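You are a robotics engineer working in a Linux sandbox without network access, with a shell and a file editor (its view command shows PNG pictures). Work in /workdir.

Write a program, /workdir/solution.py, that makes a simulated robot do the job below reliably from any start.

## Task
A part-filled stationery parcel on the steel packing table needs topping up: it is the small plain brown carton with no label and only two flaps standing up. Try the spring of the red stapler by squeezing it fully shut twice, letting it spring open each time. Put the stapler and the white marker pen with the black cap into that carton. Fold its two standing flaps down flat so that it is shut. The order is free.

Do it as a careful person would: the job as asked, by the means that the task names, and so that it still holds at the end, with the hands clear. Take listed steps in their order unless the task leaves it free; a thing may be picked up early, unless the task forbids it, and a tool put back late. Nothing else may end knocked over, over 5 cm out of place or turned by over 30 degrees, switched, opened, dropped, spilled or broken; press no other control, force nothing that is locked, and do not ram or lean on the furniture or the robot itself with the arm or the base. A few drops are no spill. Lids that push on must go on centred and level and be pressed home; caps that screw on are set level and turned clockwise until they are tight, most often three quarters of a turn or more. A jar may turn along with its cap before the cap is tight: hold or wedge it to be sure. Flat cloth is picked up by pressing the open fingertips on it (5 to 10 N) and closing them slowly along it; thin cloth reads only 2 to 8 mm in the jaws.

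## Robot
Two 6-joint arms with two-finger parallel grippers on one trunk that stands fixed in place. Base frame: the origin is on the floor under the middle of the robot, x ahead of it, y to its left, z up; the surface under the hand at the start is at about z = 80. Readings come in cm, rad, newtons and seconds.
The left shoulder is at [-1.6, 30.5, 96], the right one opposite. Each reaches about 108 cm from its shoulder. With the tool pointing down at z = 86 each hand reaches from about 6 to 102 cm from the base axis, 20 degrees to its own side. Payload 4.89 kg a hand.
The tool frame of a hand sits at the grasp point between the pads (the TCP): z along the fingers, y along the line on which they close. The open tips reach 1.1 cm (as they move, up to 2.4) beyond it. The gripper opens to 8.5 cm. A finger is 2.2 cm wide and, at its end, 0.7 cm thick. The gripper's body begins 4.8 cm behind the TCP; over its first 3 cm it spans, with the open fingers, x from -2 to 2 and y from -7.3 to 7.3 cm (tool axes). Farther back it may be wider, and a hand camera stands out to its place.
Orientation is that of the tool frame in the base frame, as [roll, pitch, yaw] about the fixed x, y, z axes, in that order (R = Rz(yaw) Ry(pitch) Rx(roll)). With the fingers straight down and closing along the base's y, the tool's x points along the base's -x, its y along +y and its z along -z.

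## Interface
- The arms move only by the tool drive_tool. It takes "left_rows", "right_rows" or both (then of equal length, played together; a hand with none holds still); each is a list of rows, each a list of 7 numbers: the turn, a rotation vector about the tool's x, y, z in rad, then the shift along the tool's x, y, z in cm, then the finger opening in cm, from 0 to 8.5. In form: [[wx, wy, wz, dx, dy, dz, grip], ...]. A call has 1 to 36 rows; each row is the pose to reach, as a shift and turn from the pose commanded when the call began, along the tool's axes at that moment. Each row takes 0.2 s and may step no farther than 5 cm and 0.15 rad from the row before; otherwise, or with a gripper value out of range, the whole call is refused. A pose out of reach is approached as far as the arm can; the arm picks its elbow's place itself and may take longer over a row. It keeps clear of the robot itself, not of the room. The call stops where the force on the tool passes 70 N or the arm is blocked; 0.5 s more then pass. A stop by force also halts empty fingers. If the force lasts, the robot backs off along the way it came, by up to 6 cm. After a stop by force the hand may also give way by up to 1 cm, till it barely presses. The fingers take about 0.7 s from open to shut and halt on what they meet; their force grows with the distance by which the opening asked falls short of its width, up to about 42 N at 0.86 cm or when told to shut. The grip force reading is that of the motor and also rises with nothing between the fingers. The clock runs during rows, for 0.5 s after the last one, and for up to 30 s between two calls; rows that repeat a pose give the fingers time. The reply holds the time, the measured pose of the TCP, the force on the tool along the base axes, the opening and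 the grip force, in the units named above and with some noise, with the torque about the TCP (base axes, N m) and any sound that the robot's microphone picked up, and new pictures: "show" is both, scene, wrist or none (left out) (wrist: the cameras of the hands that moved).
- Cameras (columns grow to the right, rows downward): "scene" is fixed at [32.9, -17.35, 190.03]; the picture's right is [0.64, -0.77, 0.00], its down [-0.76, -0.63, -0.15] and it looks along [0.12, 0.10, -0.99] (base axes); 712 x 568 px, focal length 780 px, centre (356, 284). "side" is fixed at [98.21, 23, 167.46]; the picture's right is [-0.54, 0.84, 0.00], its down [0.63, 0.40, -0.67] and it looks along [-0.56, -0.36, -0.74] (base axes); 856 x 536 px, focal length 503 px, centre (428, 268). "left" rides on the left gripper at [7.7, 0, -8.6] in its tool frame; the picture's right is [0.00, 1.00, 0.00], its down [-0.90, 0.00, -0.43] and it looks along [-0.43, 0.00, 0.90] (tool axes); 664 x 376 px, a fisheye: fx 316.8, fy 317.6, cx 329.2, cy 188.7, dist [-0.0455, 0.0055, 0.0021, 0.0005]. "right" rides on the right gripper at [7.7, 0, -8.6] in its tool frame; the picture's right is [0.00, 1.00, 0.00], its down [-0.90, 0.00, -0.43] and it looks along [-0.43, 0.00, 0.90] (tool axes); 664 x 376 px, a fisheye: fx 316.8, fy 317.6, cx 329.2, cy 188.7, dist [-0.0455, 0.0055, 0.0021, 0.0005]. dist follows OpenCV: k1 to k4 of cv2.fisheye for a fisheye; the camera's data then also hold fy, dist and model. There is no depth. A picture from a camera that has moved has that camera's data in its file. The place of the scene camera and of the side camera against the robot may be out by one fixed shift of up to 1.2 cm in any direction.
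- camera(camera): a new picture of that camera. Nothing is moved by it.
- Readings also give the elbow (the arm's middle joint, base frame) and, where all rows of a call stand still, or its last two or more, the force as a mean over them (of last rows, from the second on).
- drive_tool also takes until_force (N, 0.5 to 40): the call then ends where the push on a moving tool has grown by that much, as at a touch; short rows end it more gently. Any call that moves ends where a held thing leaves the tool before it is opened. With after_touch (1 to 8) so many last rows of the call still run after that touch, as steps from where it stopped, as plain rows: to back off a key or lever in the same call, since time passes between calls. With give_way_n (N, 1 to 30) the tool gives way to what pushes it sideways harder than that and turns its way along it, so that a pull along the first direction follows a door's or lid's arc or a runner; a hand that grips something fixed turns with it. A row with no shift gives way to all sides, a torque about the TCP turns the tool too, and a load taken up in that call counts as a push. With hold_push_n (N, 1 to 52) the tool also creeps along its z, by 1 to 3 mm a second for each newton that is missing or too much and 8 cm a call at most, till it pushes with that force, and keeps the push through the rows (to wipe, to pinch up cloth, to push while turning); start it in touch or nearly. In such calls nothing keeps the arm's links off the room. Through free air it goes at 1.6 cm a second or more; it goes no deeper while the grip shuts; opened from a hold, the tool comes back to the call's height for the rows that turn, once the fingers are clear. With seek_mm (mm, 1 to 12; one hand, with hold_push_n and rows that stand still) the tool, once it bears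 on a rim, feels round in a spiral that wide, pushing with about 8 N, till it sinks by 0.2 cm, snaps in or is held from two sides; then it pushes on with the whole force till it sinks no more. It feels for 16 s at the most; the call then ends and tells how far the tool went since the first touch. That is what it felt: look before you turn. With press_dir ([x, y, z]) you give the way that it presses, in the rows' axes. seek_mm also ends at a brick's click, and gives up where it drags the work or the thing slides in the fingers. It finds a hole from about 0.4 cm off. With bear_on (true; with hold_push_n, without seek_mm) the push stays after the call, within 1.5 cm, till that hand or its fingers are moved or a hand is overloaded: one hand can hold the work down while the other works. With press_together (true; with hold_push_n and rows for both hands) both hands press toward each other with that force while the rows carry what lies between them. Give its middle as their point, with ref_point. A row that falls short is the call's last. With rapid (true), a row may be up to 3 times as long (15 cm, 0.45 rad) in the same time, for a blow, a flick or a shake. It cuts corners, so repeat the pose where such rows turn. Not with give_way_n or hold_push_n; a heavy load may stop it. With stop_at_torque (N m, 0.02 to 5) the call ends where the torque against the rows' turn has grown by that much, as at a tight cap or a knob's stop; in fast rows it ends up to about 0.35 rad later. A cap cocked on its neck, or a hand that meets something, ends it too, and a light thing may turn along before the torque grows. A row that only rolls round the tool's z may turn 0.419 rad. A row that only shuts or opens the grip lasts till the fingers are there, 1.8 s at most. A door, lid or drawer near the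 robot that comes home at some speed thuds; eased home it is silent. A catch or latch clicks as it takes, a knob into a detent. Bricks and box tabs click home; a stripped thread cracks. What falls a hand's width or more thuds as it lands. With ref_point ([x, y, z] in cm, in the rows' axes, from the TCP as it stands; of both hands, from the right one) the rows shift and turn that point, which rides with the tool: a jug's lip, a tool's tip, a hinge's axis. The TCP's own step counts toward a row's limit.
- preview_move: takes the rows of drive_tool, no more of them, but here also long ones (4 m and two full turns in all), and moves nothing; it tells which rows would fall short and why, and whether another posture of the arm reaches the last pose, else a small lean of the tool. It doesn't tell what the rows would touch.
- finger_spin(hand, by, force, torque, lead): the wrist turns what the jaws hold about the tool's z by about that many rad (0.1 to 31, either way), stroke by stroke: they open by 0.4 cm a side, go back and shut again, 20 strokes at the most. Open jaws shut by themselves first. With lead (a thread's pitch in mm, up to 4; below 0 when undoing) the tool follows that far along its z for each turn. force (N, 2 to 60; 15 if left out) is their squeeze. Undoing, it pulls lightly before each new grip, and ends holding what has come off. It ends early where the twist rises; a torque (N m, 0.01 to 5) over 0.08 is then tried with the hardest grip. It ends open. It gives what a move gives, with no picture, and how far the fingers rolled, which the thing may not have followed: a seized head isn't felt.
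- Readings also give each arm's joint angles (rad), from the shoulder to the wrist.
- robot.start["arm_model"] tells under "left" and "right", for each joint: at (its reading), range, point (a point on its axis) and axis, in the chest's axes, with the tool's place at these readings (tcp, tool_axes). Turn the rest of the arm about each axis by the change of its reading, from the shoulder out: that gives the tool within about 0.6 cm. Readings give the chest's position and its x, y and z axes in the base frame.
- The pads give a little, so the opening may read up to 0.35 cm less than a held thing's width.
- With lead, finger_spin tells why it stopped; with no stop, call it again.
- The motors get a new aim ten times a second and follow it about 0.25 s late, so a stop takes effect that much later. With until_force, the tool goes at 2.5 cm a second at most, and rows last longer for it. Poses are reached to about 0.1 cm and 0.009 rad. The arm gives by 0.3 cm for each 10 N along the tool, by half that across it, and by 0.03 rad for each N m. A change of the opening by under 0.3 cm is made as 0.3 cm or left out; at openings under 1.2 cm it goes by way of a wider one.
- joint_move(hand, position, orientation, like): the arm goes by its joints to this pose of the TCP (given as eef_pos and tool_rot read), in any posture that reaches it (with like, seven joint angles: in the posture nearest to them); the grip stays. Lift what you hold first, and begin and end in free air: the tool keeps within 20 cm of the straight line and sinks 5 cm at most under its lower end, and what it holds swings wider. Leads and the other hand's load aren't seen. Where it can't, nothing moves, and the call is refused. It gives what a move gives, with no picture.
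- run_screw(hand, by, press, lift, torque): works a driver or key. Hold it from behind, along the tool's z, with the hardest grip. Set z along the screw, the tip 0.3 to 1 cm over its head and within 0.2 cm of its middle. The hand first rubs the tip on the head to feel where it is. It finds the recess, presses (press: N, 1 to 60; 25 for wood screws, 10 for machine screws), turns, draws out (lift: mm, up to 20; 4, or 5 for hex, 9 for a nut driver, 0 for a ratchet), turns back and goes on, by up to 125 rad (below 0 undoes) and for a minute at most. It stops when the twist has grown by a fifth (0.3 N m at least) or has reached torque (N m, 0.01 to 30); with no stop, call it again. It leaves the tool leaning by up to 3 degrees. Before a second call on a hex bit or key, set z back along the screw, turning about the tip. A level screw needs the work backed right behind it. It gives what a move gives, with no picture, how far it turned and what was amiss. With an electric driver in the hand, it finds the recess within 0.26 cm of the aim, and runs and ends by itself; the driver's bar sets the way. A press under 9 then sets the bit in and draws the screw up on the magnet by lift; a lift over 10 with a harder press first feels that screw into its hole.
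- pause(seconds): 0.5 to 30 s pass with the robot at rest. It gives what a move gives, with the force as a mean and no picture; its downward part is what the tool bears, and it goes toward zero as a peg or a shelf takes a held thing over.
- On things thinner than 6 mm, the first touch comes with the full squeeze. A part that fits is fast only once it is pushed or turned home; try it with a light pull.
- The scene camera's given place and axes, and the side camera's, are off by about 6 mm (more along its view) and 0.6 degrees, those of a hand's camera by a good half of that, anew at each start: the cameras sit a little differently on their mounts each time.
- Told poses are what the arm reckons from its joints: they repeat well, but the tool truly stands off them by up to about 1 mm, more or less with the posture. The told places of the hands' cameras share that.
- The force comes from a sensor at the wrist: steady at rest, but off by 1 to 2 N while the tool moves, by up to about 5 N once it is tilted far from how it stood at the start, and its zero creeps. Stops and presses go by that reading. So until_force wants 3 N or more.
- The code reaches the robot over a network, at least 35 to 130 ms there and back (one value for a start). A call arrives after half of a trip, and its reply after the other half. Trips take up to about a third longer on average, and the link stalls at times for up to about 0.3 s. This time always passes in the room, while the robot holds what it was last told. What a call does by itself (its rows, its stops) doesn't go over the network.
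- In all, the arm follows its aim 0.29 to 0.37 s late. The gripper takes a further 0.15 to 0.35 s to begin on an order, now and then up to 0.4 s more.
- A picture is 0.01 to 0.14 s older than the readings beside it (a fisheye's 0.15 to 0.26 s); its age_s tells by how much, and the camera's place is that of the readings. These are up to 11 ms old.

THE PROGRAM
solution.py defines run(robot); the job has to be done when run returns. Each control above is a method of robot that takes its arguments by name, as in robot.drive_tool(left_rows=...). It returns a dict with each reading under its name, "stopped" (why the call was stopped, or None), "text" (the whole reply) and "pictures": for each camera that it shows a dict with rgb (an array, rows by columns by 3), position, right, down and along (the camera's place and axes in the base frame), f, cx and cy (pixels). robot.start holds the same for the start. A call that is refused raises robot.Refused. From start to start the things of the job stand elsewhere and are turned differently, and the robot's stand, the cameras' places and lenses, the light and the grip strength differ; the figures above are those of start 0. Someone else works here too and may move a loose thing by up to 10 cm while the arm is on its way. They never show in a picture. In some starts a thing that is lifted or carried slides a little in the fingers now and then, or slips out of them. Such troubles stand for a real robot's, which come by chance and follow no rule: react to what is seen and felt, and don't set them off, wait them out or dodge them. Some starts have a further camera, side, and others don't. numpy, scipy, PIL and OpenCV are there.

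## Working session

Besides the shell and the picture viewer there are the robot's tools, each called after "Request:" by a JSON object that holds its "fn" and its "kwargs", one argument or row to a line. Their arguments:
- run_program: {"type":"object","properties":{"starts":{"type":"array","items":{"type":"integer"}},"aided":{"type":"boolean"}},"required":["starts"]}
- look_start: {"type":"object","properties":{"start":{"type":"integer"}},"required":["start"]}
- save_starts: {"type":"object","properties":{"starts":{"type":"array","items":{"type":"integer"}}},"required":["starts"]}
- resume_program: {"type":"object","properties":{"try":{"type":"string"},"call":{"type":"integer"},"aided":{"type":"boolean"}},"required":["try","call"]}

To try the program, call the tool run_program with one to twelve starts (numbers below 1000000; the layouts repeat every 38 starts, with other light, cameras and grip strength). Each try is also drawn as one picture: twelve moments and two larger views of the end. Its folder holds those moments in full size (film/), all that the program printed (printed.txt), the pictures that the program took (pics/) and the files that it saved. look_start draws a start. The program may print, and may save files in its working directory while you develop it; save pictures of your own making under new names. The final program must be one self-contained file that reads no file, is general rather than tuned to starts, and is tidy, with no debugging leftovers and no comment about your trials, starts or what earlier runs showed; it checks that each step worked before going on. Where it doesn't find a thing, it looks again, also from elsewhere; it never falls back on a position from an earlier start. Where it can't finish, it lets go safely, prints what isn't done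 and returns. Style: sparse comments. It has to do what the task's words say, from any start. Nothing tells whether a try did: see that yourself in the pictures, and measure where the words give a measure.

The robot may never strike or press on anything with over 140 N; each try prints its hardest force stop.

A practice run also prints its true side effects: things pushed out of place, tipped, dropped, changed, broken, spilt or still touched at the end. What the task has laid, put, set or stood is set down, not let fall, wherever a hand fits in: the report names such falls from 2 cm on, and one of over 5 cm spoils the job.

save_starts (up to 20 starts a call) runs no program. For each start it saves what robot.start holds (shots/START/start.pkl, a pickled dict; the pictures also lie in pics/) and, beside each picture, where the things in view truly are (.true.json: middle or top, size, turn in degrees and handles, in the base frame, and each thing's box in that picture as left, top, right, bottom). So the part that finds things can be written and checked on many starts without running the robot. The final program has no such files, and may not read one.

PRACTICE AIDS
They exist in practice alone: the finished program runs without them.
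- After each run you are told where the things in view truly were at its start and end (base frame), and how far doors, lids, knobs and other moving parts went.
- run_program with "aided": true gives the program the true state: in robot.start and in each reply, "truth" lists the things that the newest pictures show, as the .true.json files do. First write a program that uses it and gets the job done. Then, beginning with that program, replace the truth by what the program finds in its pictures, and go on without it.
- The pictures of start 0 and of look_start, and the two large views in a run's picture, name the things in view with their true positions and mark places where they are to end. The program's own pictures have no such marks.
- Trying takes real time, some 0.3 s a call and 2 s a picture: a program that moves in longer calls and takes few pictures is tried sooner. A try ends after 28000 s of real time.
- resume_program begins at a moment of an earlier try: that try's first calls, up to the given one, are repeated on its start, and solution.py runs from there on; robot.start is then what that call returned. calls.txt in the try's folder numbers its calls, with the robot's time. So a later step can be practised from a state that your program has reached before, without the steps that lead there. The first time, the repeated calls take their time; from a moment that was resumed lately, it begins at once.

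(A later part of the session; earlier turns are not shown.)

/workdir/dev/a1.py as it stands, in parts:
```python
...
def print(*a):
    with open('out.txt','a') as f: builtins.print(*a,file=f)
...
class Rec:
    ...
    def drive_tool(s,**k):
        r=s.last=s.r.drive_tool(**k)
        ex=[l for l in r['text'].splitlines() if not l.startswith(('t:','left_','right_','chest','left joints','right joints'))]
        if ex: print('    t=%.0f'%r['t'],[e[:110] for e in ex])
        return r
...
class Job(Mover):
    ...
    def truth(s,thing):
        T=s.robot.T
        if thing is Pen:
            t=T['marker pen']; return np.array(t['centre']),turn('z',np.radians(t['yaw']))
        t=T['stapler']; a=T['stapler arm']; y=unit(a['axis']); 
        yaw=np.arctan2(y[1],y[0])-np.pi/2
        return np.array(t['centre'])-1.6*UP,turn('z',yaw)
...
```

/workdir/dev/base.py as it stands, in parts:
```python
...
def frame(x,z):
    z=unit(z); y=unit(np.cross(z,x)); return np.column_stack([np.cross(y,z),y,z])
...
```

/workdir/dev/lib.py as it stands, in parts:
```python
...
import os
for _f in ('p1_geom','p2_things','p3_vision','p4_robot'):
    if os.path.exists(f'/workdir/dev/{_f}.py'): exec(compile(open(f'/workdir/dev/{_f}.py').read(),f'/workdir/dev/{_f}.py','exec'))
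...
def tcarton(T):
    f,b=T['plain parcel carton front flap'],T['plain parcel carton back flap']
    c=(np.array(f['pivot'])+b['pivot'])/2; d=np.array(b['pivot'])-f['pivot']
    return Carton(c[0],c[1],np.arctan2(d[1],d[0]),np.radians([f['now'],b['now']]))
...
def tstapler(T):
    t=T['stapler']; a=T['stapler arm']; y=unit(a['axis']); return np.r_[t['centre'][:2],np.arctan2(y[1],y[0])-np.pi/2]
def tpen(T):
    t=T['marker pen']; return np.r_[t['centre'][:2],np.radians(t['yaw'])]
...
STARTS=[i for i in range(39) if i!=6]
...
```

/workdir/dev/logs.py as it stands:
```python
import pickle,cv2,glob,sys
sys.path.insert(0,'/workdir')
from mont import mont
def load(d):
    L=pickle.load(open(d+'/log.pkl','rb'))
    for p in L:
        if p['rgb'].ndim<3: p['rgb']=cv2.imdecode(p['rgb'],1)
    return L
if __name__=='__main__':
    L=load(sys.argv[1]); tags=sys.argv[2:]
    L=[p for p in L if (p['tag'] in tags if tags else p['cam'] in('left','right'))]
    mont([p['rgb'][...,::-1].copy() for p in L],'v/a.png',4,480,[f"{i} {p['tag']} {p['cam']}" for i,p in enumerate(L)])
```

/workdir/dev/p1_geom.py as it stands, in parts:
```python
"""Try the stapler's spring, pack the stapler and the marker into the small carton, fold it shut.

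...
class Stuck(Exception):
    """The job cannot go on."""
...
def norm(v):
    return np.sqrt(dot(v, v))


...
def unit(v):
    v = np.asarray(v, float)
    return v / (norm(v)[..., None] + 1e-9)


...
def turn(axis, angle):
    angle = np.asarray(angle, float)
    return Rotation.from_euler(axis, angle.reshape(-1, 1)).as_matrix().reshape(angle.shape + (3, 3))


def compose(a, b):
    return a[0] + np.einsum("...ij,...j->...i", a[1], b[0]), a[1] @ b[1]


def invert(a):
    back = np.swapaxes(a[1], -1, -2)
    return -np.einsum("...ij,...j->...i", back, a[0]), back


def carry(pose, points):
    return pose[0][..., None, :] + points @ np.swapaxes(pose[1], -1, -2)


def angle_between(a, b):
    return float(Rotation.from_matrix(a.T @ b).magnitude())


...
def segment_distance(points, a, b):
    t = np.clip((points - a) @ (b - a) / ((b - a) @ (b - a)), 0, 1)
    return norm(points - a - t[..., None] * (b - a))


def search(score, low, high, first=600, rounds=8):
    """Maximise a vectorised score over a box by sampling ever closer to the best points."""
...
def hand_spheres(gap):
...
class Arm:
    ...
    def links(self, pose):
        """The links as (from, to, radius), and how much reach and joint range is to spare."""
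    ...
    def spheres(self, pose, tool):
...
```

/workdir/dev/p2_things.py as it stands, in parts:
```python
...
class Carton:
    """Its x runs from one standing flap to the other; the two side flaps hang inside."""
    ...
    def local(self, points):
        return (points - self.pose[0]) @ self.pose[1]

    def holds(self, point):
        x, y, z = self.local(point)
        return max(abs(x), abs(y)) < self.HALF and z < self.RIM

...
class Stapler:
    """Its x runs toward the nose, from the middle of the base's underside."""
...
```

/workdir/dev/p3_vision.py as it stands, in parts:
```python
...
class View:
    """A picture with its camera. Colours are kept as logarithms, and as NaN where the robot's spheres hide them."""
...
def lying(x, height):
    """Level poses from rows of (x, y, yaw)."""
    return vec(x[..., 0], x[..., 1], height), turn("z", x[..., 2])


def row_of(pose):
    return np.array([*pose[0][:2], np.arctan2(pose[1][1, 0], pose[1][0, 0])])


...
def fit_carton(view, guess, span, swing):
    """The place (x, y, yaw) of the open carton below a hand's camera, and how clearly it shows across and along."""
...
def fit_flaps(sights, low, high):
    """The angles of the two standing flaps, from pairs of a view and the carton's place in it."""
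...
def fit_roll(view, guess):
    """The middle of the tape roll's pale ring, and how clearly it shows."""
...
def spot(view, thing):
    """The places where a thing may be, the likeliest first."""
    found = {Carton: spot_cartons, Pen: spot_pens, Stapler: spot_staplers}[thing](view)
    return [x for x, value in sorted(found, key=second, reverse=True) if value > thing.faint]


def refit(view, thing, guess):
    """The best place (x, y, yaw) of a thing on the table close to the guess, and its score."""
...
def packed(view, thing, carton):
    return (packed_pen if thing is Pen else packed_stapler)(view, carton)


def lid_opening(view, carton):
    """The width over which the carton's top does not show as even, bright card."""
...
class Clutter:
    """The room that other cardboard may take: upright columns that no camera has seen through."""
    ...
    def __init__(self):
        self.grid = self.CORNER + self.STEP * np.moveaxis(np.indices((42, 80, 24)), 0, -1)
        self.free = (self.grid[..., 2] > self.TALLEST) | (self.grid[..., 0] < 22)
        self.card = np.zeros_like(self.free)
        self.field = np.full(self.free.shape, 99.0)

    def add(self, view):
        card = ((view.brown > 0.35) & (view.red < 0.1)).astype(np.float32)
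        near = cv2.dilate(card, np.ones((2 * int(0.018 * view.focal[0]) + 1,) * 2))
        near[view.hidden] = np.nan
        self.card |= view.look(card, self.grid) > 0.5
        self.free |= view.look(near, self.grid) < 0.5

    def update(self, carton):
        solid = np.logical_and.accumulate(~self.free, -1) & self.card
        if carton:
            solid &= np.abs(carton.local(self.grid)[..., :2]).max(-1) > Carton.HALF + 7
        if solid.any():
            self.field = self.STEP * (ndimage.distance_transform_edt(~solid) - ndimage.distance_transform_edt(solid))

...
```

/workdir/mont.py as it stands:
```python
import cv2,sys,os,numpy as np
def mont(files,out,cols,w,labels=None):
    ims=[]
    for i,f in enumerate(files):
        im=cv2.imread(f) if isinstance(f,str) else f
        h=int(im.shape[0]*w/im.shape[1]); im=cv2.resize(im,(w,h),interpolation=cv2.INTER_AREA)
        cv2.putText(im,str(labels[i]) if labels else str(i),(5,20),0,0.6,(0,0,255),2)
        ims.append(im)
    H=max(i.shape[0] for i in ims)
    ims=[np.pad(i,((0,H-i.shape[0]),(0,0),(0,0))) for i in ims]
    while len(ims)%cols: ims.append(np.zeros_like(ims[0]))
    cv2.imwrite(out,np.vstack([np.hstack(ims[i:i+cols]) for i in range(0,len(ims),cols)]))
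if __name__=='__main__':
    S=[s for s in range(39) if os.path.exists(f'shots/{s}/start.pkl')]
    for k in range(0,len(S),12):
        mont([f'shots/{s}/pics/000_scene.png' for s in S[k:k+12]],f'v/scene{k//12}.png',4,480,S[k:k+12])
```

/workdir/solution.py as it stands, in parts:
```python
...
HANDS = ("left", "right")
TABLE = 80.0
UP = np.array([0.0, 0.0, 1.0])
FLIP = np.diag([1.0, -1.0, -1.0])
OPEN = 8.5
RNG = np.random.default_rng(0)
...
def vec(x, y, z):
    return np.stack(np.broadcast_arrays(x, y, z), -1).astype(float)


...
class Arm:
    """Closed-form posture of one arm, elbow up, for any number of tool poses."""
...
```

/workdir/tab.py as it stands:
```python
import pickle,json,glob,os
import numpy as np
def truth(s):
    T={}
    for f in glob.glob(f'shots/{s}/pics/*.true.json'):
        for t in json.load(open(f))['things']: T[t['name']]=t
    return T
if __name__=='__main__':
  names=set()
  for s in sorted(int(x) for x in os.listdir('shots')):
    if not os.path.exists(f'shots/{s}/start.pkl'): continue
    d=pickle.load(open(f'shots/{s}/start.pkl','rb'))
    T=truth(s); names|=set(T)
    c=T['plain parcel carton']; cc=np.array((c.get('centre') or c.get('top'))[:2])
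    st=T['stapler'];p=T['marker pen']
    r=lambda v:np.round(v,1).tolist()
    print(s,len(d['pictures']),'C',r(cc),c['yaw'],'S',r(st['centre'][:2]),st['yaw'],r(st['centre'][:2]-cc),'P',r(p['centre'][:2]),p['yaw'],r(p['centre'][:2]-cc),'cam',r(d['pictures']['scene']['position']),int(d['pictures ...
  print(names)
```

View /workdir/v/a.png

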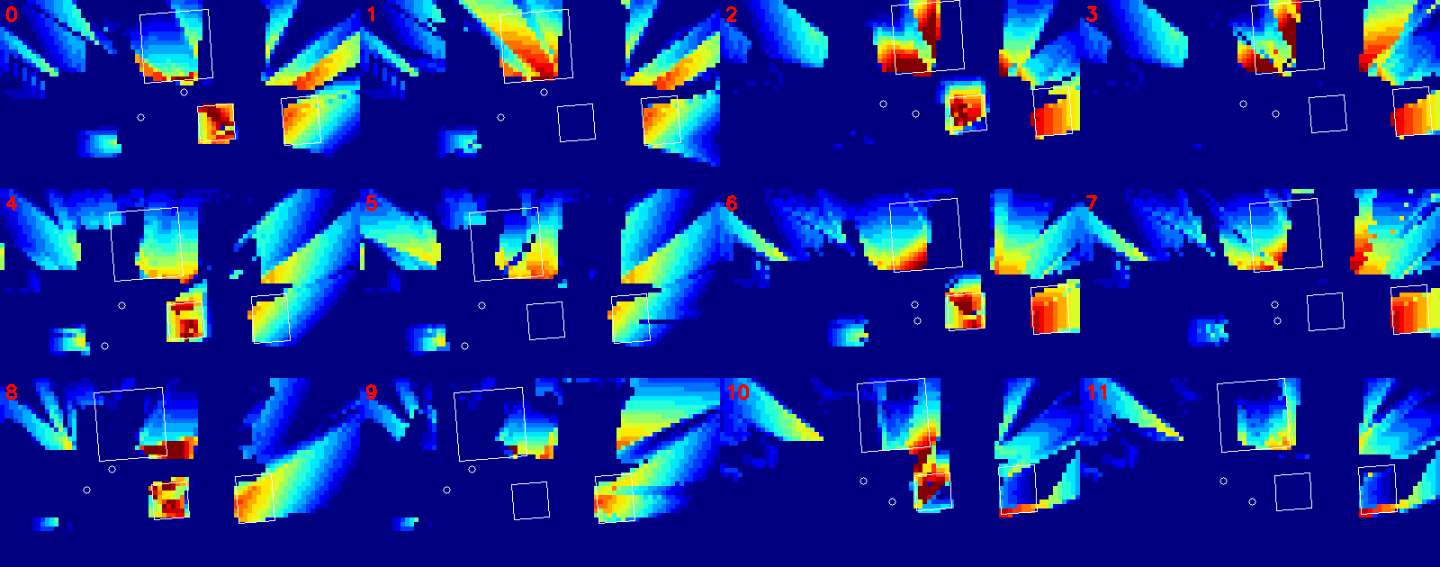

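```bash
cd /workdir; python3 - <<'E'
s=open('dev/p3_vision.py').read()
s=s.replace('''        self.free = (self.grid[..., 2] > self.TALLEST) | (self.grid[..., 0] < 22)
        self.card = np.zeros_like(self.free)
''','''        self.free, self.card = np.zeros((2, *self.grid.shape[:3]), bool)
''')
s=s.replace("(view.brown > 0.35) & (view.red < 0.1)","(view.brown > 0.3) & (view.red < 0.1)")
s=s.replace('''        solid = np.logical_and.accumulate(~self.free, -1) & self.card
        if carton:''','''        height = (np.logical_and.accumulate(~self.free, -1) & self.card).sum(-1, keepdims=True) * self.STEP
        solid = (self.grid[..., 2] < np.minimum(TABLE + 1.3 * height, self.TALLEST)) & (self.grid[..., 0] > 22)
        if carton:''')
open('dev/p3_vision.py','w').write(s)
E
cat > dev/p4_robot.py <<'E'

# ---------------------------------------------------------------- moving

def other_hand(hand):
    return HANDS[hand == "left"]


def raised(pose, heights):
    """The poses at each of these heights above them."""
    position = pose[0][..., None, :] + np.array(heights)[:, None] * UP
    return position, np.broadcast_to(pose[1][..., None, :, :], position.shape + (3,))


class Mover:
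    """Moves the arms along paths that keep clear of what is known about the room."""

    def __init__(self, robot):
        self.robot, self.now = robot, robot.start
        self.arms = {hand: Arm(robot.start, hand) for hand in HANDS}
        self.grip = dict.fromkeys(HANDS, OPEN)
        self.held = dict.fromkeys(HANDS)
        self.places, self.carton, self.clutter = {}, None, Clutter()

    def pose(self, hand):
        return np.array(self.now[hand + "_eef_pos"]), Rotation.from_euler("xyz", self.now[hand + "_tool_rot"]).as_matrix()

    def gap(self, hand):
        return self.now[hand + "_finger_gap"]

    def push(self, hand):
        """The upward force on the resting hand."""
        self.now = self.robot.pause(seconds=0.6)
        return self.now[hand + "_contact_force"][2]

    def tool(self, hand):
        """Spheres of a hand together with what it holds, in the tool frame."""
        if not self.held[hand]:
            return hand_spheres(max(self.gap(hand), self.grip[hand]))
        thing, grasp = self.held[hand]
        load = np.column_stack([carry(invert(grasp), thing.spheres[:, :3]), thing.spheres[:, 3]])
        return np.vstack([hand_spheres(self.gap(hand)), load])

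    def distance(self, points, skip=None, other=None):
        """Distance to the carton, to the things but skip, and to the other arm if that is named."""
        capsules = [(*carry(place, np.array(thing.capsule[:2])), thing.capsule[2])
                    for thing, place in self.places.items() if thing is not skip]
        if other:
            position, rotation = self.pose(other)
            capsules += self.arms[other].links((position, rotation))[0]
            capsules.append((position - 5 * rotation[:, 2], position - 22 * rotation[:, 2], 9.0))
        distance = self.carton.distance(points) if self.carton else np.full(points.shape[:-1], 99.0)
        for a, b, radius in capsules:
            distance = np.minimum(distance, segment_distance(points, a, b) - radius)
        return distance

    def clearance(self, hand, pose, tool, skip=None, other=None):
        """Least room left to known things or the arm's limits, and least room left to the clutter."""
        points, radii, spare = self.arms[hand].spheres(pose, tool)
        known = (self.distance(points, skip, other) - radii).min(-1)
        return np.minimum(known, spare), (self.clutter.distance(points) - radii).min(-1)

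    def follow(self, hand, positions, rotations, step=3.5, hold=0, **options):
        """Drive through the poses; True unless the robot stopped on the way."""
        here = self.pose(hand)
        positions = np.vstack([here[0], positions])
        rotations = Rotation.from_matrix(np.vstack([here[1][None], rotations]))
        turns = (rotations[:-1].inv() * rotations[1:]).magnitude()
        length = np.r_[0, np.cumsum(np.maximum(norm(np.diff(positions, axis=0)) / step, turns / 0.12) + 1e-6)]
        count = int(np.ceil(length[-1]))
        pace = np.r_[0.5, np.ones(count - 1), 0.5] if count > 2 else np.ones(count)
        marks = np.minimum(np.cumsum(np.r_[pace, np.zeros(hold)]) / pace.sum(), 1) * length[-1]
        positions = np.column_stack([np.interp(marks, length, p) for p in positions.T])
        rotations = Slerp(length, rotations)(marks).as_matrix()
        for part in np.array_split(np.arange(len(marks)), np.ceil(len(marks) / 25)):
            shifts, turns = compose(invert(self.pose(hand)), (positions[part], rotations[part]))
            rows = np.column_stack([Rotation.from_matrix(turns).as_rotvec(), shifts, np.full(len(part), self.grip[hand])])
            self.now = self.robot.drive_tool(**{hand + "_rows": rows.tolist()}, **options)
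            position, rotation = self.pose(hand)
            if self.now["stopped"] or norm(position - positions[part[-1]]) + 8 * angle_between(rotation, rotations[part[-1]]) > 1.0:
                return False
        return True

    def straight(self, hand, position, rotation=None, **options):
        rotation = self.pose(hand)[1] if rotation is None else rotation
        return self.follow(hand, position[None], rotation[None], **options)

    def rise(self, hand, height):
        """Straight up until the hand is at least so high over the table."""
        position = self.pose(hand)[0]
        missing = TABLE + height - position[2]
        return missing < 0.3 or self.straight(hand, position + missing * UP, step=1.5, hold=1)

    def fingers(self, hand, gap):
        self.grip[hand] = float(np.clip(gap, 0, OPEN))
        self.now = self.robot.drive_tool(**{hand + "_rows": [[0, 0, 0, 0, 0, 0, self.grip[hand]]] * 6})

    def route(self, hand, goal):
        """A smooth path to the goal, and whether it is free."""
        arm, start, tool = self.arms[hand], self.pose(hand), self.tool(hand)
        rolls = arm.roll(start), arm.roll(goal)

        def path(x, count):
            t = np.linspace(0, 1, count)[:, None]
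            bend = 3 * t * (1 - t) * ((1 - t) * x[:, None, :3] + t * x[:, None, 3:6])
            positions = start[0] + t * (goal[0] - start[0]) + bend
            share = np.clip((t - 0.5 * x[:, None, 6:7]) / (1 - 0.5 * x[:, None, 6:7] - 0.5 * x[:, None, 7:]), 0, 1)
            along = unit(start[1][:, 2] + share * (goal[1][:, 2] - start[1][:, 2]))
            return positions, arm.rotation(positions, along, rolls[0] + share[..., 0] * (rolls[1] - rolls[0]))

        def room(x, count):
            poses = path(x, count)
            known, clutter = self.clearance(hand, poses, tool, other=other_hand(hand))
            floor = (carry(poses, tool[:, :3])[..., 2] - tool[:, 3]).min(-1) - TABLE
            return np.minimum(known, floor), clutter

        def score(x):
            known, clutter = room(x, 18)
            near = np.maximum(4 - known, 0) ** 2 + 30 * np.maximum(1 - known, 0) + 0.3 * np.maximum(4 - clutter, 0) ** 2
            return -near.mean(-1) - 0.01 * (norm(x[:, :3]) + norm(x[:, 3:6]))

        best, span = np.zeros((1, 8)), 12 + 0.4 * norm(goal[0] - start[0])
        for effort in (300, 1200):
            if score(best)[0] < -0.05:
                best = search(score, [-span, -span, -0.3 * span] * 2 + [0, 0], [span] * 6 + [0.8, 0.8], effort, 4)[0][None]
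            known = room(best, 60)[0][0]
            free = known.min() > min(0, known[0] - 0.3, max(known[-1], -0.5) - 0.3)
            if free:
                break
        positions, rotations = path(best, 60)
        return positions[0, 1:], rotations[0, 1:], free

    def travel(self, hand, goal):
        positions, rotations, free = self.route(hand, goal)
        return free and self.follow(hand, positions, rotations, step=2.5 if self.held[hand] else 3.5, hold=2)

    def park(self, hand):
        arm = self.arms[hand]
        position = vec(arm.base[0] + 28, arm.base[1] + 18 * arm.side, TABLE + 47)
        if norm(self.pose(hand)[0] - position) > 2:
            self.grip[hand] = OPEN
            self.travel(hand, (position, arm.rotation(position, -UP, np.array(0.0))))

    def engage(self, hand):
        """Make the room free for this hand."""
        self.park(other_hand(hand))
        self.grip[hand] = OPEN


# ---------------------------------------------------------------- finding

class Finder(Mover):
    """Finds the carton and the things, roughly from afar and then closely with a hand's camera."""

    def __init__(self, robot):
        super().__init__(robot)
        self.fixed = [camera for camera in ("scene", "side") if camera in robot.start["pictures"]]
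        self.errors = {camera: np.zeros(3) for camera in (*HANDS, *self.fixed)}
        self.overview = []
        for camera, picture in robot.start["pictures"].items():
            self.take_in(camera, picture)

    def take_in(self, camera, picture):
        centres, radii, _ = zip(*(self.arms[hand].spheres(self.pose(hand), self.tool(hand)) for hand in HANDS))
        view = View(picture, np.vstack(centres), np.concatenate(radii))
        view.position += self.errors[camera] @ view.axes
        if camera != "side" and norm(view.position[2:] - TABLE) > 25:
            self.clutter.add(view)
            self.clutter.update(self.carton)
        return view

    def view(self, camera):
        return self.take_in(camera, self.robot.camera(camera=camera)["pictures"][camera])

    def viewpoints(self):
        """Views of the table: the last ones from afar, new ones, then the hands' from several stations."""
        yield from self.overview
        for hand in HANDS:
            self.park(hand)
        self.overview = [self.view(camera) for camera in self.fixed]
        yield from self.overview
        for hand, x, y in (("left", 45, 25), ("right", 45, -25), ("left", 36, -5), ("left", 40, 52), ("right", 40, -52)):
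            self.engage(hand)
            position = vec(x, y, TABLE + 45)
            if self.travel(hand, (position, self.arms[hand].rotation(position, -UP, np.array(0.0)))):
                yield self.view(hand)

    def look_twice(self, place, height):
        """The nearer hand, and its views of a place from two opposite sides."""
        middle = vec(place[0], place[1], TABLE + height)
        hand = min(HANDS, key=lambda hand: norm(middle - self.arms[hand].base))
        arm, views = self.arms[hand], []
        self.engage(hand)
        shifts = np.arange(-20, 20.0)
        centres = middle + shifts[:, None] * unit((middle - arm.base) * [1, 1, 0])
        poses, value = [], -0.1 * np.abs(shifts)
        for roll in sorted((-1.57, 1.57), key=lambda roll: abs(roll - arm.roll(self.pose(hand)))):
            rotations = arm.rotation(centres, -UP, np.array(roll)[None])
            poses.append((centres + 4 * rotations[..., 0], rotations))
            known, clutter = self.clearance(hand, poses[-1], hand_spheres(OPEN))
            value += np.minimum(known, 2) + 0.1 * np.minimum(clutter, 4)
        for positions, rotations in poses:
            if self.travel(hand, (positions[value.argmax()], rotations[value.argmax()])):
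                views.append(self.view(hand))
        return hand, views

    def merge(self, hand, views, rows):
        """The mean of two opposite views' fits if they agree; what they differ by is the camera's error."""
        shift, swing = rows[1][:2] - rows[0][:2], np.arctan(np.tan(rows[1][2] - rows[0][2]))
        if norm(shift) > 3 or abs(swing) > 0.15:
            return None
        if norm(shift) < 2.4:
            self.errors[hand] += views[0].axes @ vec(*shift / 2, 0)
        return rows[0] + np.r_[shift, swing] / 2

    def confirm_carton(self, guess):
        hand, views = self.look_twice(guess, 44)
        fits = [fit_carton(view, guess, 7, np.pi / 2) for view in views]
        if len(fits) < 2 or min(fit[1] for fit in fits) < 0.55:
            return False
        rolls = [fit_roll(view, fit[0][:2]) for view, fit in zip(views, fits)]
        row = max(map(second, rolls)) > 0.4 and self.merge(hand, views, [fit[0] for fit in fits])
        if row is None or row is False:
            return False
        rows = [np.r_[fit[0][:2], row[2]] for fit in fits]
        flaps = fit_flaps(list(zip(views, rows)), -0.27, 0.7)
        roll = np.mean([roll[0] - fit[:2] for roll, fit in zip(rolls, rows)], 0) @ turn("z", row[2])[:2, :2]
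        self.carton = Carton(*row, flaps, roll)
        self.clutter.update(self.carton)
        return True

    def confirm(self, thing, guess):
        if thing is Carton:
            return self.confirm_carton(guess)
        hand, views = self.look_twice(guess, 36)
        if len(views) < 2:
            return False
        for first in [x for x in spot(views[1], thing) if norm(x[:2] - guess[:2]) < 16 and self.on_table(x)][:2]:
            options = [[refit(view, thing, first + [0, 0, way]) for view in views] for way in (0, np.pi)]
            fits = max(options, key=lambda fits: sum(map(second, fits)))
            row = self.merge(hand, views, [x for x, _ in fits]) if np.mean([value for _, value in fits]) > thing.clear else None
            if row is not None:
                self.places[thing] = lying(row, TABLE + thing.rest)
                return True
        return False

    def on_table(self, row):
        return not self.carton.holds(vec(row[0], row[1], TABLE))

    def find(self, thing):
        for view in self.viewpoints():
            guesses = [x for x in spot(view, thing) if thing is Carton or self.on_table(x)]
            if any(self.confirm(thing, guess) for guess in guesses[:2]):
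                return True
        return False

    def find_inside(self, thing):
        fits = [packed(view, thing, self.carton) for view in self.look_twice(self.carton.pose[0], 44)[1]]
        if not fits or min(map(second, fits)) < thing.packed:
            return False
        self.places[thing] = max(fits, key=second)[0]
        return True

    def still_there(self, hand, thing):
        """Look at a thing from close by and correct its place; False if it has moved."""
        view, guess = self.view(hand), row_of(self.places.pop(thing))
        row, value = refit(view, thing, guess)
        if value > thing.clear - 0.04 and norm(row[:2] - guess[:2]) < 1.4 and abs(row[2] - guess[2]) < 0.12:
            self.places[thing] = lying(row, TABLE + thing.rest)
            return True
        for row in spot(view, thing)[:1]:
            if refit(view, thing, row)[1] > thing.clear and self.on_table(row):
                self.places[thing] = lying(row, TABLE + thing.rest)
        self.overview = []
        return False

    def carton_still_there(self, view):
        """Compare the carton's place with a close view and correct it; False if it has moved."""
        guess = row_of(self.carton.pose)
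        row, across, along = fit_carton(view, guess, 11, 0.5)
        if across < 0.4 or along < 0.2 or (norm(row[:2] - guess[:2]) < 1.3 and abs(row[2] - guess[2]) < 0.08):
            return True
        self.move_carton(Carton(*row, self.carton.flaps, self.carton.roll))
        return False

    def move_carton(self, carton):
        for thing, place in self.places.items():
            if self.carton.holds(place[0]):
                self.places[thing] = compose(compose(carton.pose, invert(self.carton.pose)), place)
        self.carton = carton
E
cat > dev/p5_job.py <<'E'

# ---------------------------------------------------------------- the job

class Job(Finder):
    RELEASE, HOVER = 0.8, 17.0

    def __init__(self, robot):
        super().__init__(robot)
        self.todo = ["squeeze the stapler twice", "pack the marker", "pack the stapler", "fold the flaps shut"]
        self.mishaps = dict.fromkeys(HANDS, 0)

    def work(self):
        for thing in (Carton, Pen, Stapler):
            self.locate(thing)
        self.pack(Pen)
        self.todo.remove("pack the marker")
        self.try_spring()
        self.todo.remove("squeeze the stapler twice")
        self.pack(Stapler)
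        self.todo.remove("pack the stapler")
        self.shut_carton()
        self.todo.remove("fold the flaps shut")

    def withdraw(self):
        for hand in HANDS:
            if self.held[hand]:
                self.put_back(hand)
            self.rise(hand, 26)
        for hand in HANDS:
            self.park(hand)

    def locate(self, thing):
        if thing not in self.places and not self.find(thing):
            raise Stuck(f"the {thing.name} was not found")

    # -- choosing a hand and a grasp

    def room_outside(self, hand, thing, grasp, gap):
        """Room round the hand as it comes down on the thing, and a score for it."""
        pose = compose(self.places[thing], grasp)
        low = self.clearance(hand, raised(pose, (0, 5)), hand_spheres(gap), thing)
        high = self.clearance(hand, raised(pose, (11,)), hand_spheres(OPEN), thing)
        known, clutter = np.concatenate([low, high], -1).min(-1)
        reach = norm(self.places[thing][0] - self.arms[hand].base)
        return known, 0.1 * np.minimum(known, 3) + 0.2 * np.minimum(clutter, 3) - 0.003 * reach - 0.25 * self.mishaps[hand]

    def berth(self, thing, x):
        """Where a thing is let go over the tape roll, from rows of (yaw, along, across, lean)."""
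        yaw, along, across, lean = x.T
        rotation, lean = turn("z", yaw), lean * thing.lean
        aside = np.sign(across) * np.interp(np.abs(across), (0, 1), thing.lane)
        height = Carton.ROLL_TOP + thing.rest + 0.2 + 1.5 * np.maximum(np.abs(lean) - 0.15, 0)
        position = vec(*self.carton.roll, height) + rotation[..., 0] * along[..., None] + rotation[..., 1] * aside[..., None]
        return compose(self.carton.pose, (position, rotation @ turn("x", lean)))

    BERTHS = (-np.pi, -1.5, -1, -1), (np.pi, 1.5, 1, 1)

    def room_inside(self, hand, thing, grasp, x):
        """Room round the hand and the thing on their way into the carton, and a score for the berth."""
        place, heights = self.berth(thing, x), (0, 3, 6, 10, self.HOVER)
        tool = hand_spheres(np.mean(thing.widths) + self.RELEASE)
        known = self.clearance(hand, raised(compose(place, grasp), heights), tool, thing)[0]
        own = self.distance(carry(raised(place, heights), thing.spheres[:, :3]), thing) - thing.spheres[:, 3]
        # A marker on the slant beside the middle leaves the stapler its lane.
        askew = np.maximum(np.abs(np.arcsin(np.abs(np.sin(x[:, 0]))) - 0.62) - 0.1, 0) if thing is Pen else 0
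        return np.minimum(known.min(-1), own.min((1, 2))), -8 * askew - 0.6 * thing.lean * np.abs(x[:, 3])

    @staticmethod
    def worth(room):
        return np.minimum(room, 1.2) + 0.3 * np.minimum(room, 2.5)

    def plan_grasp(self, thing):
        def score(x):
            grasp = thing.grasp(x[:, 0], x[:, 1], flip)
            outside, outside_score = self.room_outside(hand, thing, grasp, thing.opening)
            inside, inside_score = self.room_inside(hand, thing, grasp, x[:, 2:])
            return (self.worth(np.minimum(inside, 0.8 * outside)) + outside_score + inside_score
                    - 0.03 * np.abs(x[:, 0]) - 0.5 * np.abs(x[:, 1]))

        options = []
        for hand in HANDS:
            for flip in (0, 1):
                x, value = search(score, (-thing.grips, -0.4, *self.BERTHS[0]), (thing.grips, 0.4, *self.BERTHS[1]), 1500)
                options.append(((hand, thing.grasp(x[0], x[1], flip), x[2:]), value))
        return max(options, key=second)[0]

    def plan_berth(self, hand, hint):
        thing, grasp = self.held[hand]

        def score(x):
            room, value = self.room_inside(hand, thing, grasp, x)
            return self.worth(room) + value

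        span = np.array([0.3, 0.6, 0.4, 0.4])
        close = np.clip([hint - span, hint + span], (-9, *self.BERTHS[0][1:]), (9, *self.BERTHS[1][1:]))
        x = max((search(score, *box) for box in (close, self.BERTHS)), key=second)[0]
        return self.berth(thing, x), self.room_inside(hand, thing, grasp, x[None])[0][0]

    def close_in(self, hand, thing, grasp, gap):
        """Hover just over the grasp, looking twice on the way; False if that failed or the thing has moved."""
        self.engage(hand)
        position, rotation = compose(self.places[thing], grasp)
        if not self.travel(hand, (position + 11 * UP, rotation)):
            self.mishaps[hand] += 1
            return False
        if not self.still_there(hand, thing):
            return False
        position, rotation = compose(self.places[thing], grasp)
        self.grip[hand] = gap
        if not self.straight(hand, position + 4.5 * UP, rotation, step=0.5, hold=2, until_force=7):
            self.mishaps[hand] += 1
        elif self.still_there(hand, thing):
            return True
        self.rise(hand, 16)
        return False

    # -- squeezing

    def try_spring(self):
        """Press the stapler's nose down on its base twice, and feel that it is up again after each time."""
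        presses = 0
        for _ in range(8):
            self.locate(Stapler)
            hand, grasp = self.plan_press()
            if not self.close_in(hand, Stapler, grasp, OPEN):
                continue
            position, rotation = compose(self.places[Stapler], grasp)
            self.fingers(hand, 0)
            stands_open = self.touch_cover(hand, position, rotation)
            if not stands_open:
                self.places[Stapler] = compose(self.places[Stapler], (np.zeros(3), turn("z", np.pi)))
            while stands_open and presses < 2 and self.press_shut(hand):
                presses += 1
                stands_open = self.touch_cover(hand, position, rotation)
            self.rise(hand, 16)
            if stands_open and presses == 2:
                return
        raise Stuck("the stapler did not shut and spring open twice")

    def plan_press(self):
        def press(x):
            return vec(Stapler.PRESS_AT, 0, Stapler.TOUCHED + 0 * x[..., 0]), turn("z", x[..., 0]) @ FLIP

        def score(x):
            room, value = self.room_outside(hand, Stapler, press(x), OPEN)
            return np.minimum(room, 2) + value - 0.3 * np.abs(np.sin(x[:, 0]))

        options = []
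        for hand in HANDS:
            x, value = search(score, [-np.pi], [np.pi], 100, 1)
            options.append(((hand, press(x)), value))
        return max(options, key=second)[0]

    def touch_cover(self, hand, position, rotation):
        """Rest the fingertips where only the raised, springy end of the cover can meet them; whether it does."""
        self.straight(hand, position + 2 * UP, rotation, step=0.6, hold=4)
        self.idle = self.push(hand)
        return self.straight(hand, position, rotation, step=0.25, until_force=9) and 0.8 < self.push(hand) - self.idle < 8

    def press_shut(self, hand):
        """Press on until the cover stops hard at its shut height."""
        for depth in (1.3, 0.2, 0.2, 0.2):
            self.straight(hand, self.pose(hand)[0] - depth * UP, step=0.2, until_force=25)
            if self.push(hand) - self.idle > 10 and self.pose(hand)[0][2] < TABLE + Stapler.SHUT:
                return True
        return False

    # -- packing

    def pack(self, thing):
        self.mishaps = dict.fromkeys(HANDS, 0)
        for _ in range(10):
            self.locate(thing)
            if self.carton.holds(self.places[thing][0]):
                return
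            hand, grasp, hint = self.plan_grasp(thing)
            if self.close_in(hand, thing, grasp, thing.opening) and self.pick_up(hand, thing, grasp):
                self.stow(hand, hint)
        raise Stuck(f"the {thing.name} could not be put in")

    def holding(self, hand):
        low, high = self.held[hand][0].widths
        return low < self.gap(hand) < high

    def pick_up(self, hand, thing, grasp):
        self.origin = self.places[thing]
        position, rotation = compose(self.origin, grasp)
        self.straight(hand, position + 0.1 * UP, rotation, step=0.4, until_force=6)
        if self.pose(hand)[0][2] < position[2] + 0.5:
            self.fingers(hand, 0)
            self.held[hand] = thing, grasp
            if self.holding(hand) and self.straight(hand, position + 11 * UP, step=1.5, hold=1) and self.holding(hand):
                del self.places[thing]
                return True
            if self.gap(hand) > thing.widths[0]:
                self.straight(hand, position + 0.1 * UP, step=0.4, until_force=6)
            self.held[hand] = None
            self.fingers(hand, thing.opening)
        self.rise(hand, 16)
        return False

    def stow(self, hand, hint):
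        """Set the held thing down in the carton, or else back where it was taken."""
        thing, grasp = self.held[hand]
        for _ in range(4):
            place, room = self.plan_berth(hand, hint)
            position, rotation = compose(place, grasp)
            arrived = room > -0.2 and self.travel(hand, (position + self.HOVER * UP, rotation))
            if arrived and self.holding(hand) and self.carton_still_there(self.view(hand)):
                if self.straight(hand, position + 2.5 * UP, rotation, step=1.0, until_force=6):
                    self.straight(hand, position, rotation, step=0.2, until_force=6)
                if self.holding(hand) and self.pose(hand)[0][2] < position[2] + 2:
                    return self.let_go_inside(hand, place)
                if self.holding(hand):
                    self.rise(hand, position[2] + self.HOVER - TABLE)
                    hint = RNG.uniform(*self.BERTHS)
            if not self.holding(hand):
                return self.lost(hand)
        self.mishaps[hand] += 2
        self.put_back(hand)

    def let_go_inside(self, hand, place):
        thing, _ = self.held[hand]
        self.held[hand] = None
        self.fingers(hand, self.gap(hand) + self.RELEASE)
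        self.rise(hand, self.pose(hand)[0][2] + self.HOVER - TABLE)
        self.fingers(hand, OPEN)
        seen, value = packed(self.view(hand), thing, self.carton)
        if value < thing.packed:
            self.trace(thing, place)
        else:
            self.places[thing] = place if norm(compose(invert(place), seen)[0][1:2]) < 1 else seen

    def lost(self, hand):
        thing, grasp = self.held[hand]
        place = compose(self.pose(hand), invert(grasp))
        self.held[hand] = None
        self.rise(hand, 24)
        self.trace(thing, place)

    def trace(self, thing, place):
        """Find out where a thing went that has left the hand at this place."""
        self.overview = []
        aside = np.abs(self.carton.local(place[0])[:2]).max()
        if aside < 20 and self.find_inside(thing) or self.find(thing) or self.find_inside(thing):
            return
        if aside > 6:
            raise Stuck(f"the {thing.name} fell and was not found again")
        self.places[thing] = place[0] * [1, 1, 0] + (TABLE + 2) * UP, place[1]

    def put_back(self, hand):
        thing, grasp = self.held[hand]
        position, rotation = compose(self.origin, grasp)
        if not self.travel(hand, (position + 11 * UP, rotation)) and self.holding(hand):
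            raise Stuck(f"the {thing.name} could not be put back")
        self.straight(hand, position + 0.1 * UP, rotation, step=0.5, until_force=6)
        self.held[hand], self.places[thing] = None, self.origin
        self.fingers(hand, thing.opening)
        self.rise(hand, 16)

    # -- folding

    def shut_carton(self):
        for _ in range(3):
            for side in (1, -1):
                self.fold(side)
            views = self.look_twice(self.carton.pose[0], 44)[1]
            if views and min(lid_opening(view, self.carton) for view in views) < 1.6:
                return
            for view in views[:1]:
                self.carton_still_there(view)
        raise Stuck("the flaps do not lie flat")

    def fold(self, side):
        """Sweep the shut fingertips round the hinge from outside, and ease the flap down to its stop."""
        angles = np.linspace(-0.35, 1.4, 12)
        outward, upward = 10.7 - 7 * np.sin(angles) + 0.2 * np.cos(angles), 2.4 + 7 * np.cos(angles) + 0.2 * np.sin(angles)
        arc = carry(self.carton.pose, vec(side * outward, 0, Carton.HINGE + upward))
        options = []
        for hand in HANDS:
            for yaw in (0, np.pi):
                rotations = np.tile(self.carton.pose[1] @ turn("z", yaw) @ FLIP, (len(arc), 1, 1))
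                spare = self.arms[hand].links((arc, rotations))[1].min()
                effort = 0.02 * norm(arc[0] - self.arms[hand].base) + 0.1 * abs(self.arms[hand].roll((arc[0], rotations[0])))
                options.append(((hand, rotations), min(spare, 2) - effort))
        hand, rotations = max(options, key=second)[0]
        self.engage(hand)
        self.grip[hand] = 0
        if not self.travel(hand, (arc[0] + 7 * UP, rotations[0])):
            return
        if self.follow(hand, arc, rotations, step=1.0, until_force=8):
            flat = TABLE + Carton.HINGE + 2.5
            for _ in range(3):
                if self.pose(hand)[0][2] > flat + 0.15:
                    self.straight(hand, vec(*arc[-1, :2], flat - 0.5), step=0.15, until_force=3)
            self.carton.flaps[(side + 1) // 2] = np.pi / 2
        self.rise(hand, 37)


def run(robot):
    job = Job(robot)
    for step in (job.work, job.withdraw):
        try:
            step()
        except (Stuck, robot.Refused) as trouble:
            print("Trouble:", trouble)
    print("Not done: " + ", ".join(job.todo) if job.todo else "Done.")
E
sed -i "s/'p3_vision','p4_robot')/'p3_vision','p4_robot','p5_job')/" dev/lib.py
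cat > dev/b2.py <<'E'
import sys,time; sys.path.insert(0,'/workdir/dev')
from lib import *
class R: pass
def job(s,move=0):
    r=R(); r.start=dict(start(s)); j=Job(r); T=truth(s); j.carton=tcarton(T); j.clutter.update(j.carton)
    j.places={Pen:lying(tpen(T),80.9),Stapler:lying(tstapler(T),80)}
    return j
def room(j,thing,hand,g,x):
    G=(g[0][None],g[1][None]); k,v=j.room_outside(hand,thing,G,thing.opening); i,_=j.room_inside(hand,thing,G,x[None])
    cl=j.clearance(hand,raised(compose(j.places[thing],G),(0,5,11)),hand_spheres(thing.opening),thing)[1].min()
    return '%s in %.2f out %.1f cl %4.1f at %4.1f p %5.2f l %5.2f|'%(hand[0],i[0],k[0],min(cl,9),g[0][0],np.arcsin(g[1][0,2]),x[3]*thing.lean)
if __name__=='__main__':
  for s in [int(a) for a in sys.argv[1:]] or STARTS:
    j=job(s); o='%2d y%3.0f '%(s,j.carton.pose[0][1]); t0=time.time()
    for thing in (Pen,Stapler):
        if thing is Stapler:
            h,g=j.plan_press(); o+='press %s %.1f|'%(h[0],j.room_outside(h,Stapler,(g[0][None],g[1][None]),OPEN)[0][0])
        hand,g,x=j.plan_grasp(thing); o+=room(j,thing,hand,g,x); j.places[thing]=j.berth(thing,x)
    print(o,'%.0fs'%(time.time()-t0),flush=True)
E
(python3 dev/b2.py $(seq 0 5) $(seq 7 19) > /tmp/o1 &  python3 dev/b2.py $(seq 20 37) > /tmp/o2; wait); cat /tmp/o1 /tmp/o2
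```

```text
 0 y-20 l in 1.15 out 5.0 cl  9.0 at  0.2 p  0.00 l  0.23|press l 4.1|l in 1.17 out 6.9 cl  9.0 at  0.8 p -0.01 l  0.00| 4s
 1 y-21 l in 1.09 out 4.3 cl -6.1 at  0.3 p  0.09 l -0.05|press r 3.9|r in 1.11 out 2.4 cl  7.9 at -0.8 p -0.09 l -0.00| 4s
 2 y-15 l in 1.22 out 11.5 cl  8.3 at  1.0 p  0.03 l -0.25|press l 5.7|l in 1.18 out 5.0 cl  5.3 at  0.7 p -0.03 l  0.00| 4s
 3 y-23 l in 1.23 out 12.3 cl  9.0 at  2.3 p  0.08 l -0.37|press l 5.8|l in 1.20 out 3.2 cl  9.0 at  1.1 p -0.04 l  0.00| 4s
 4 y-37 l in 1.02 out 1.3 cl  8.9 at  0.2 p  0.15 l  0.32|press l 18.0|r in 1.19 out 5.2 cl  6.5 at  1.2 p  0.05 l -0.00| 5s
 5 y-15 l in 1.22 out 5.0 cl  1.9 at  1.3 p  0.05 l -0.24|press l 11.5|l in 1.19 out 10.1 cl  9.0 at  1.0 p  0.11 l  0.00| 4s
 7 y-34 l in 1.09 out 4.5 cl  7.6 at  1.6 p  0.25 l  0.36|press l 15.6|r in 0.71 out 1.5 cl  9.0 at -1.0 p -0.36 l -0.00| 4s
 8 y -2 l in 1.34 out 4.2 cl  6.5 at -1.2 p  0.04 l -0.23|press l 5.1|l in 1.14 out 8.3 cl  4.5 at  1.6 p  0.12 l  0.00| 4s
 9 y-13 l in 1.21 out 9.8 cl  9.0 at -0.1 p -0.03 l  0.23|press l 2.3|l in 1.12 out 5.9 cl  9.0 at  0.2 p -0.04 l -0.00| 3s
10 y-18 l in 1.29 out 4.6 cl  5.1 at  0.5 p -0.11 l  0.21|press l 13.6|l in 1.16 out 15.5 cl  9.0 at  0.6 p -0.03 l -0.00| 4s
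11 y -0 l in 1.26 out 6.9 cl  3.9 at -1.0 p -0.07 l  0.25|press l 3.6|l in 1.13 out 4.9 cl  6.8 at  0.1 p -0.10 l  0.00| 4s
12 y-34 l in 1.18 out 6.1 cl -0.1 at  0.0 p -0.24 l -0.19|press r 2.3|r in 1.07 out 3.5 cl  8.9 at  1.5 p  0.05 l -0.00| 4s
13 y-22 r in 0.02 out 0.0 cl  7.9 at  2.7 p -0.14 l -0.00|press l 12.4|r in 1.17 out 2.2 cl  9.0 at  1.8 p  0.40 l -0.00| 4s
14 y-13 l in 1.11 out 13.7 cl  1.6 at -0.5 p  0.15 l -0.13|press l 2.9|l in 1.09 out 1.9 cl  9.0 at -1.4 p -0.07 l  0.00| 3s
15 y-10 l in 1.35 out 5.9 cl  7.0 at  1.6 p -0.01 l  0.24|press l 17.5|l in 1.10 out 16.2 cl  9.0 at  0.2 p -0.06 l  0.00| 4s
16 y-39 l in 0.80 out 9.7 cl  9.0 at  1.4 p  0.32 l -0.39|press l 13.0|r in 0.83 out 2.1 cl  9.0 at -0.1 p -0.25 l  0.00| 4s
17 y -0 l in 1.21 out 1.5 cl  9.0 at  0.7 p -0.11 l  0.21|press l 18.0|l in 1.16 out 16.8 cl  9.0 at  0.1 p -0.10 l  0.00| 4s
18 y -9 l in 1.16 out 11.1 cl  3.0 at -1.3 p -0.16 l  0.20|press l 11.6|l in 1.20 out 11.1 cl  0.7 at  0.1 p -0.12 l -0.00| 4s
19 y-19 l in 1.05 out 8.3 cl  8.6 at -1.3 p -0.33 l -0.22|press l 3.0|l in 0.78 out 0.9 cl  8.1 at  0.8 p -0.00 l  0.00| 4s
20 y -9 l in 1.28 out 2.8 cl  9.0 at -0.7 p -0.20 l  0.10|press l 18.0|l in 0.95 out 17.0 cl  9.0 at -0.1 p -0.25 l -0.00| 4s
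21 y-23 l in 1.22 out 1.8 cl  1.9 at -0.8 p -0.25 l -0.26|press l 15.9|l in 1.12 out 16.9 cl  9.0 at  1.9 p  0.09 l  0.00| 4s
22 y-22 l in 1.24 out 6.0 cl  2.1 at  0.2 p -0.15 l -0.19|press r 3.7|r in 1.16 out 2.7 cl  8.5 at -0.1 p  0.10 l -0.00| 4s
23 y-18 l in 1.20 out 6.6 cl  3.8 at -1.6 p -0.34 l -0.28|press l 10.2|r in 1.19 out 3.4 cl  9.0 at  1.9 p  0.22 l -0.00| 4s
24 y-21 l in 1.10 out 2.8 cl  9.0 at  2.1 p  0.04 l -0.23|press l 18.0|l in 1.28 out 15.8 cl  9.0 at  1.2 p -0.01 l -0.00| 4s
25 y-36 l in 1.25 out 12.8 cl  4.1 at -1.1 p -0.20 l -0.29|press l 10.4|r in 1.00 out 1.3 cl  9.0 at  0.6 p  0.07 l  0.00| 4s
26 y -4 l in 1.16 out 15.3 cl  3.0 at  0.8 p  0.06 l -0.26|press l 3.4|l in 1.21 out 2.8 cl  3.1 at  1.9 p  0.16 l  0.00| 3s
27 y-13 l in 0.94 out 14.6 cl  2.2 at  0.1 p -0.30 l -0.27|press l 5.2|l in 1.12 out 7.3 cl  8.5 at  1.6 p  0.11 l -0.00| 4s
28 y-19 l in 1.19 out 9.7 cl  3.2 at  1.7 p  0.06 l -0.22|press l 14.1|l in 1.21 out 13.6 cl  6.8 at  0.6 p -0.04 l  0.00| 4s
29 y-35 l in 1.25 out 4.4 cl  9.0 at  0.5 p  0.18 l  0.26|press l 18.0|r in 1.13 out 6.8 cl  9.0 at  1.3 p  0.06 l  0.00| 4s
30 y-18 l in 1.23 out 11.8 cl  3.0 at -1.0 p -0.11 l  0.20|press l 18.0|l in 1.14 out 16.9 cl  8.0 at  0.1 p -0.08 l  0.00| 4s
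31 y -0 l in 1.32 out 5.0 cl  1.5 at -1.9 p  0.02 l -0.25|press l 9.0|l in 1.11 out 10.2 cl  7.5 at  1.1 p  0.11 l  0.00| 4s
32 y-23 l in 1.28 out 11.1 cl  8.8 at  2.3 p  0.34 l  0.22|press l 17.0|l in 1.07 out 14.0 cl  9.0 at -0.1 p  0.26 l -0.00| 4s
33 y-24 l in 1.22 out 7.4 cl  2.7 at -0.7 p -0.24 l -0.25|press l 13.0|l in 1.09 out 14.5 cl  9.0 at  1.7 p  0.07 l  0.00| 3s
34 y-28 l in 1.10 out 4.2 cl  2.9 at -1.1 p  0.13 l  0.23|press l 3.4|l in 1.23 out 6.7 cl  4.2 at  1.7 p  0.09 l -0.00| 4s
35 y  2 l in 1.27 out 10.6 cl  7.3 at  1.4 p  0.14 l -0.23|press l 10.3|l in 1.19 out 14.1 cl  4.5 at  1.4 p  0.13 l  0.00| 3s
36 y-38 r in 0.49 out 1.2 cl  9.0 at  1.8 p  0.40 l  0.04|press l 11.4|r in 0.72 out 0.9 cl  9.0 at  0.7 p -0.23 l -0.00| 4s
37 y  4 l in 1.33 out 6.6 cl  9.0 at  1.5 p  0.16 l -0.23|press l 18.0|l in 1.08 out 16.4 cl  4.1 at  0.0 p -0.10 l  0.00| 3s
```

```bash
cd /workdir; cat > /tmp/m.py <<'E'
import sys; sys.path.insert(0,'/workdir/dev')
from b2 import *
for s in (13,36,19,7,4,16):
    j=job(s); c=j.carton
    print(s,c.pose[0][:2],np.degrees(c.flaps),'pen',c.local(j.places[Pen][0]),np.degrees(row_of(j.places[Pen])[2]-c.yaw).round(),'stapler',c.local(j.places[Stapler][0]),np.degrees(row_of(j.places[Stapler])[2]-c.yaw).round())
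    thing=Pen if s in(13,36,4,16) else Stapler
    if s in (13,36):
      for hand in HANDS:
        for flip in (0,1):
            f=lambda x:j.room_outside(hand,thing,thing.grasp(x[:,0],x[:,1],flip),thing.opening)[0]
            x,v=search(f,(-3,-.4),(3,.4))
            def g(x):
                G=thing.grasp(x[:,0],x[:,1],flip); i,sc=j.room_inside(hand,thing,G,x[:,2:]); return i+sc
            x2,v2=search(g,(-3,-.4,*j.BERTHS[0]),(3,.4,*j.BERTHS[1]),2000)
            print('   ',hand,flip,x,'%.2f'%v,x2,'%.2f'%v2)
E
python3 /tmp/m.py
```

```text
13 [ 50.7 -21.9] [1.7 3.4] pen [ 0.74 17.09  0.9 ] 5.0 stapler [-6.26 33.74  0.  ] -166.0
    left 0 [3.   0.36] 0.21 [ 0.79 -0.23 -2.59 -0.51  0.56  0.61] 1.13
    left 1 [3.   0.36] 0.21 [ 3.   -0.22 -2.52  0.76 -0.24 -0.46] 1.18
    right 0 [3.   0.15] 0.08 [ 1.18 -0.18 -2.45  0.48 -0.13 -0.49] 0.98
    right 1 [3.   0.15] 0.08 [ 1.8  -0.17 -2.46  0.75 -0.42 -0.52] 0.92
36 [ 50.7 -37.5] [1.7 3.4] pen [ 5.84 27.85  0.9 ] -96.0 stapler [-2.93 27.19  0.  ] 89.0
    left 0 [-3.  -0.4] 1.77 [ 1.65 -0.21 -2.42 -1.1   0.37  0.81] 0.96
    left 1 [-3.  -0.4] 1.77 [-3.    0.36  0.71  0.9  -0.02 -0.75] 1.13
    right 0 [-3.  -0.4] 1.77 [ 2.64 -0.39  2.42  0.86  0.02  0.07] 0.44
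    right 1 [-3.  -0.4] 1.77 [ 2.33 -0.04 -2.5  -0.21 -0.43 -0.91] 0.23
19 [ 46.  -18.9] [12.8  3.4] pen [ 3.14 32.05  0.9 ] -56.0 stapler [-7.44 18.37  0.  ] 165.0
7 [ 55.7 -34.5] [1.7 3.4] pen [10.87 33.6   0.9 ] 107.0 stapler [-1.57 29.29  0.  ] 137.0
4 [ 50.7 -36.9] [1.7 3.4] pen [ 9.34 18.07  0.9 ] -29.0 stapler [-2.14 39.46  0.  ] -71.0
16 [ 55.7 -38.6] [1.7 3.4] pen [ 8.88 46.18  0.9 ] -108.0 stapler [ 1.89 28.74  0.  ] 23.0
```

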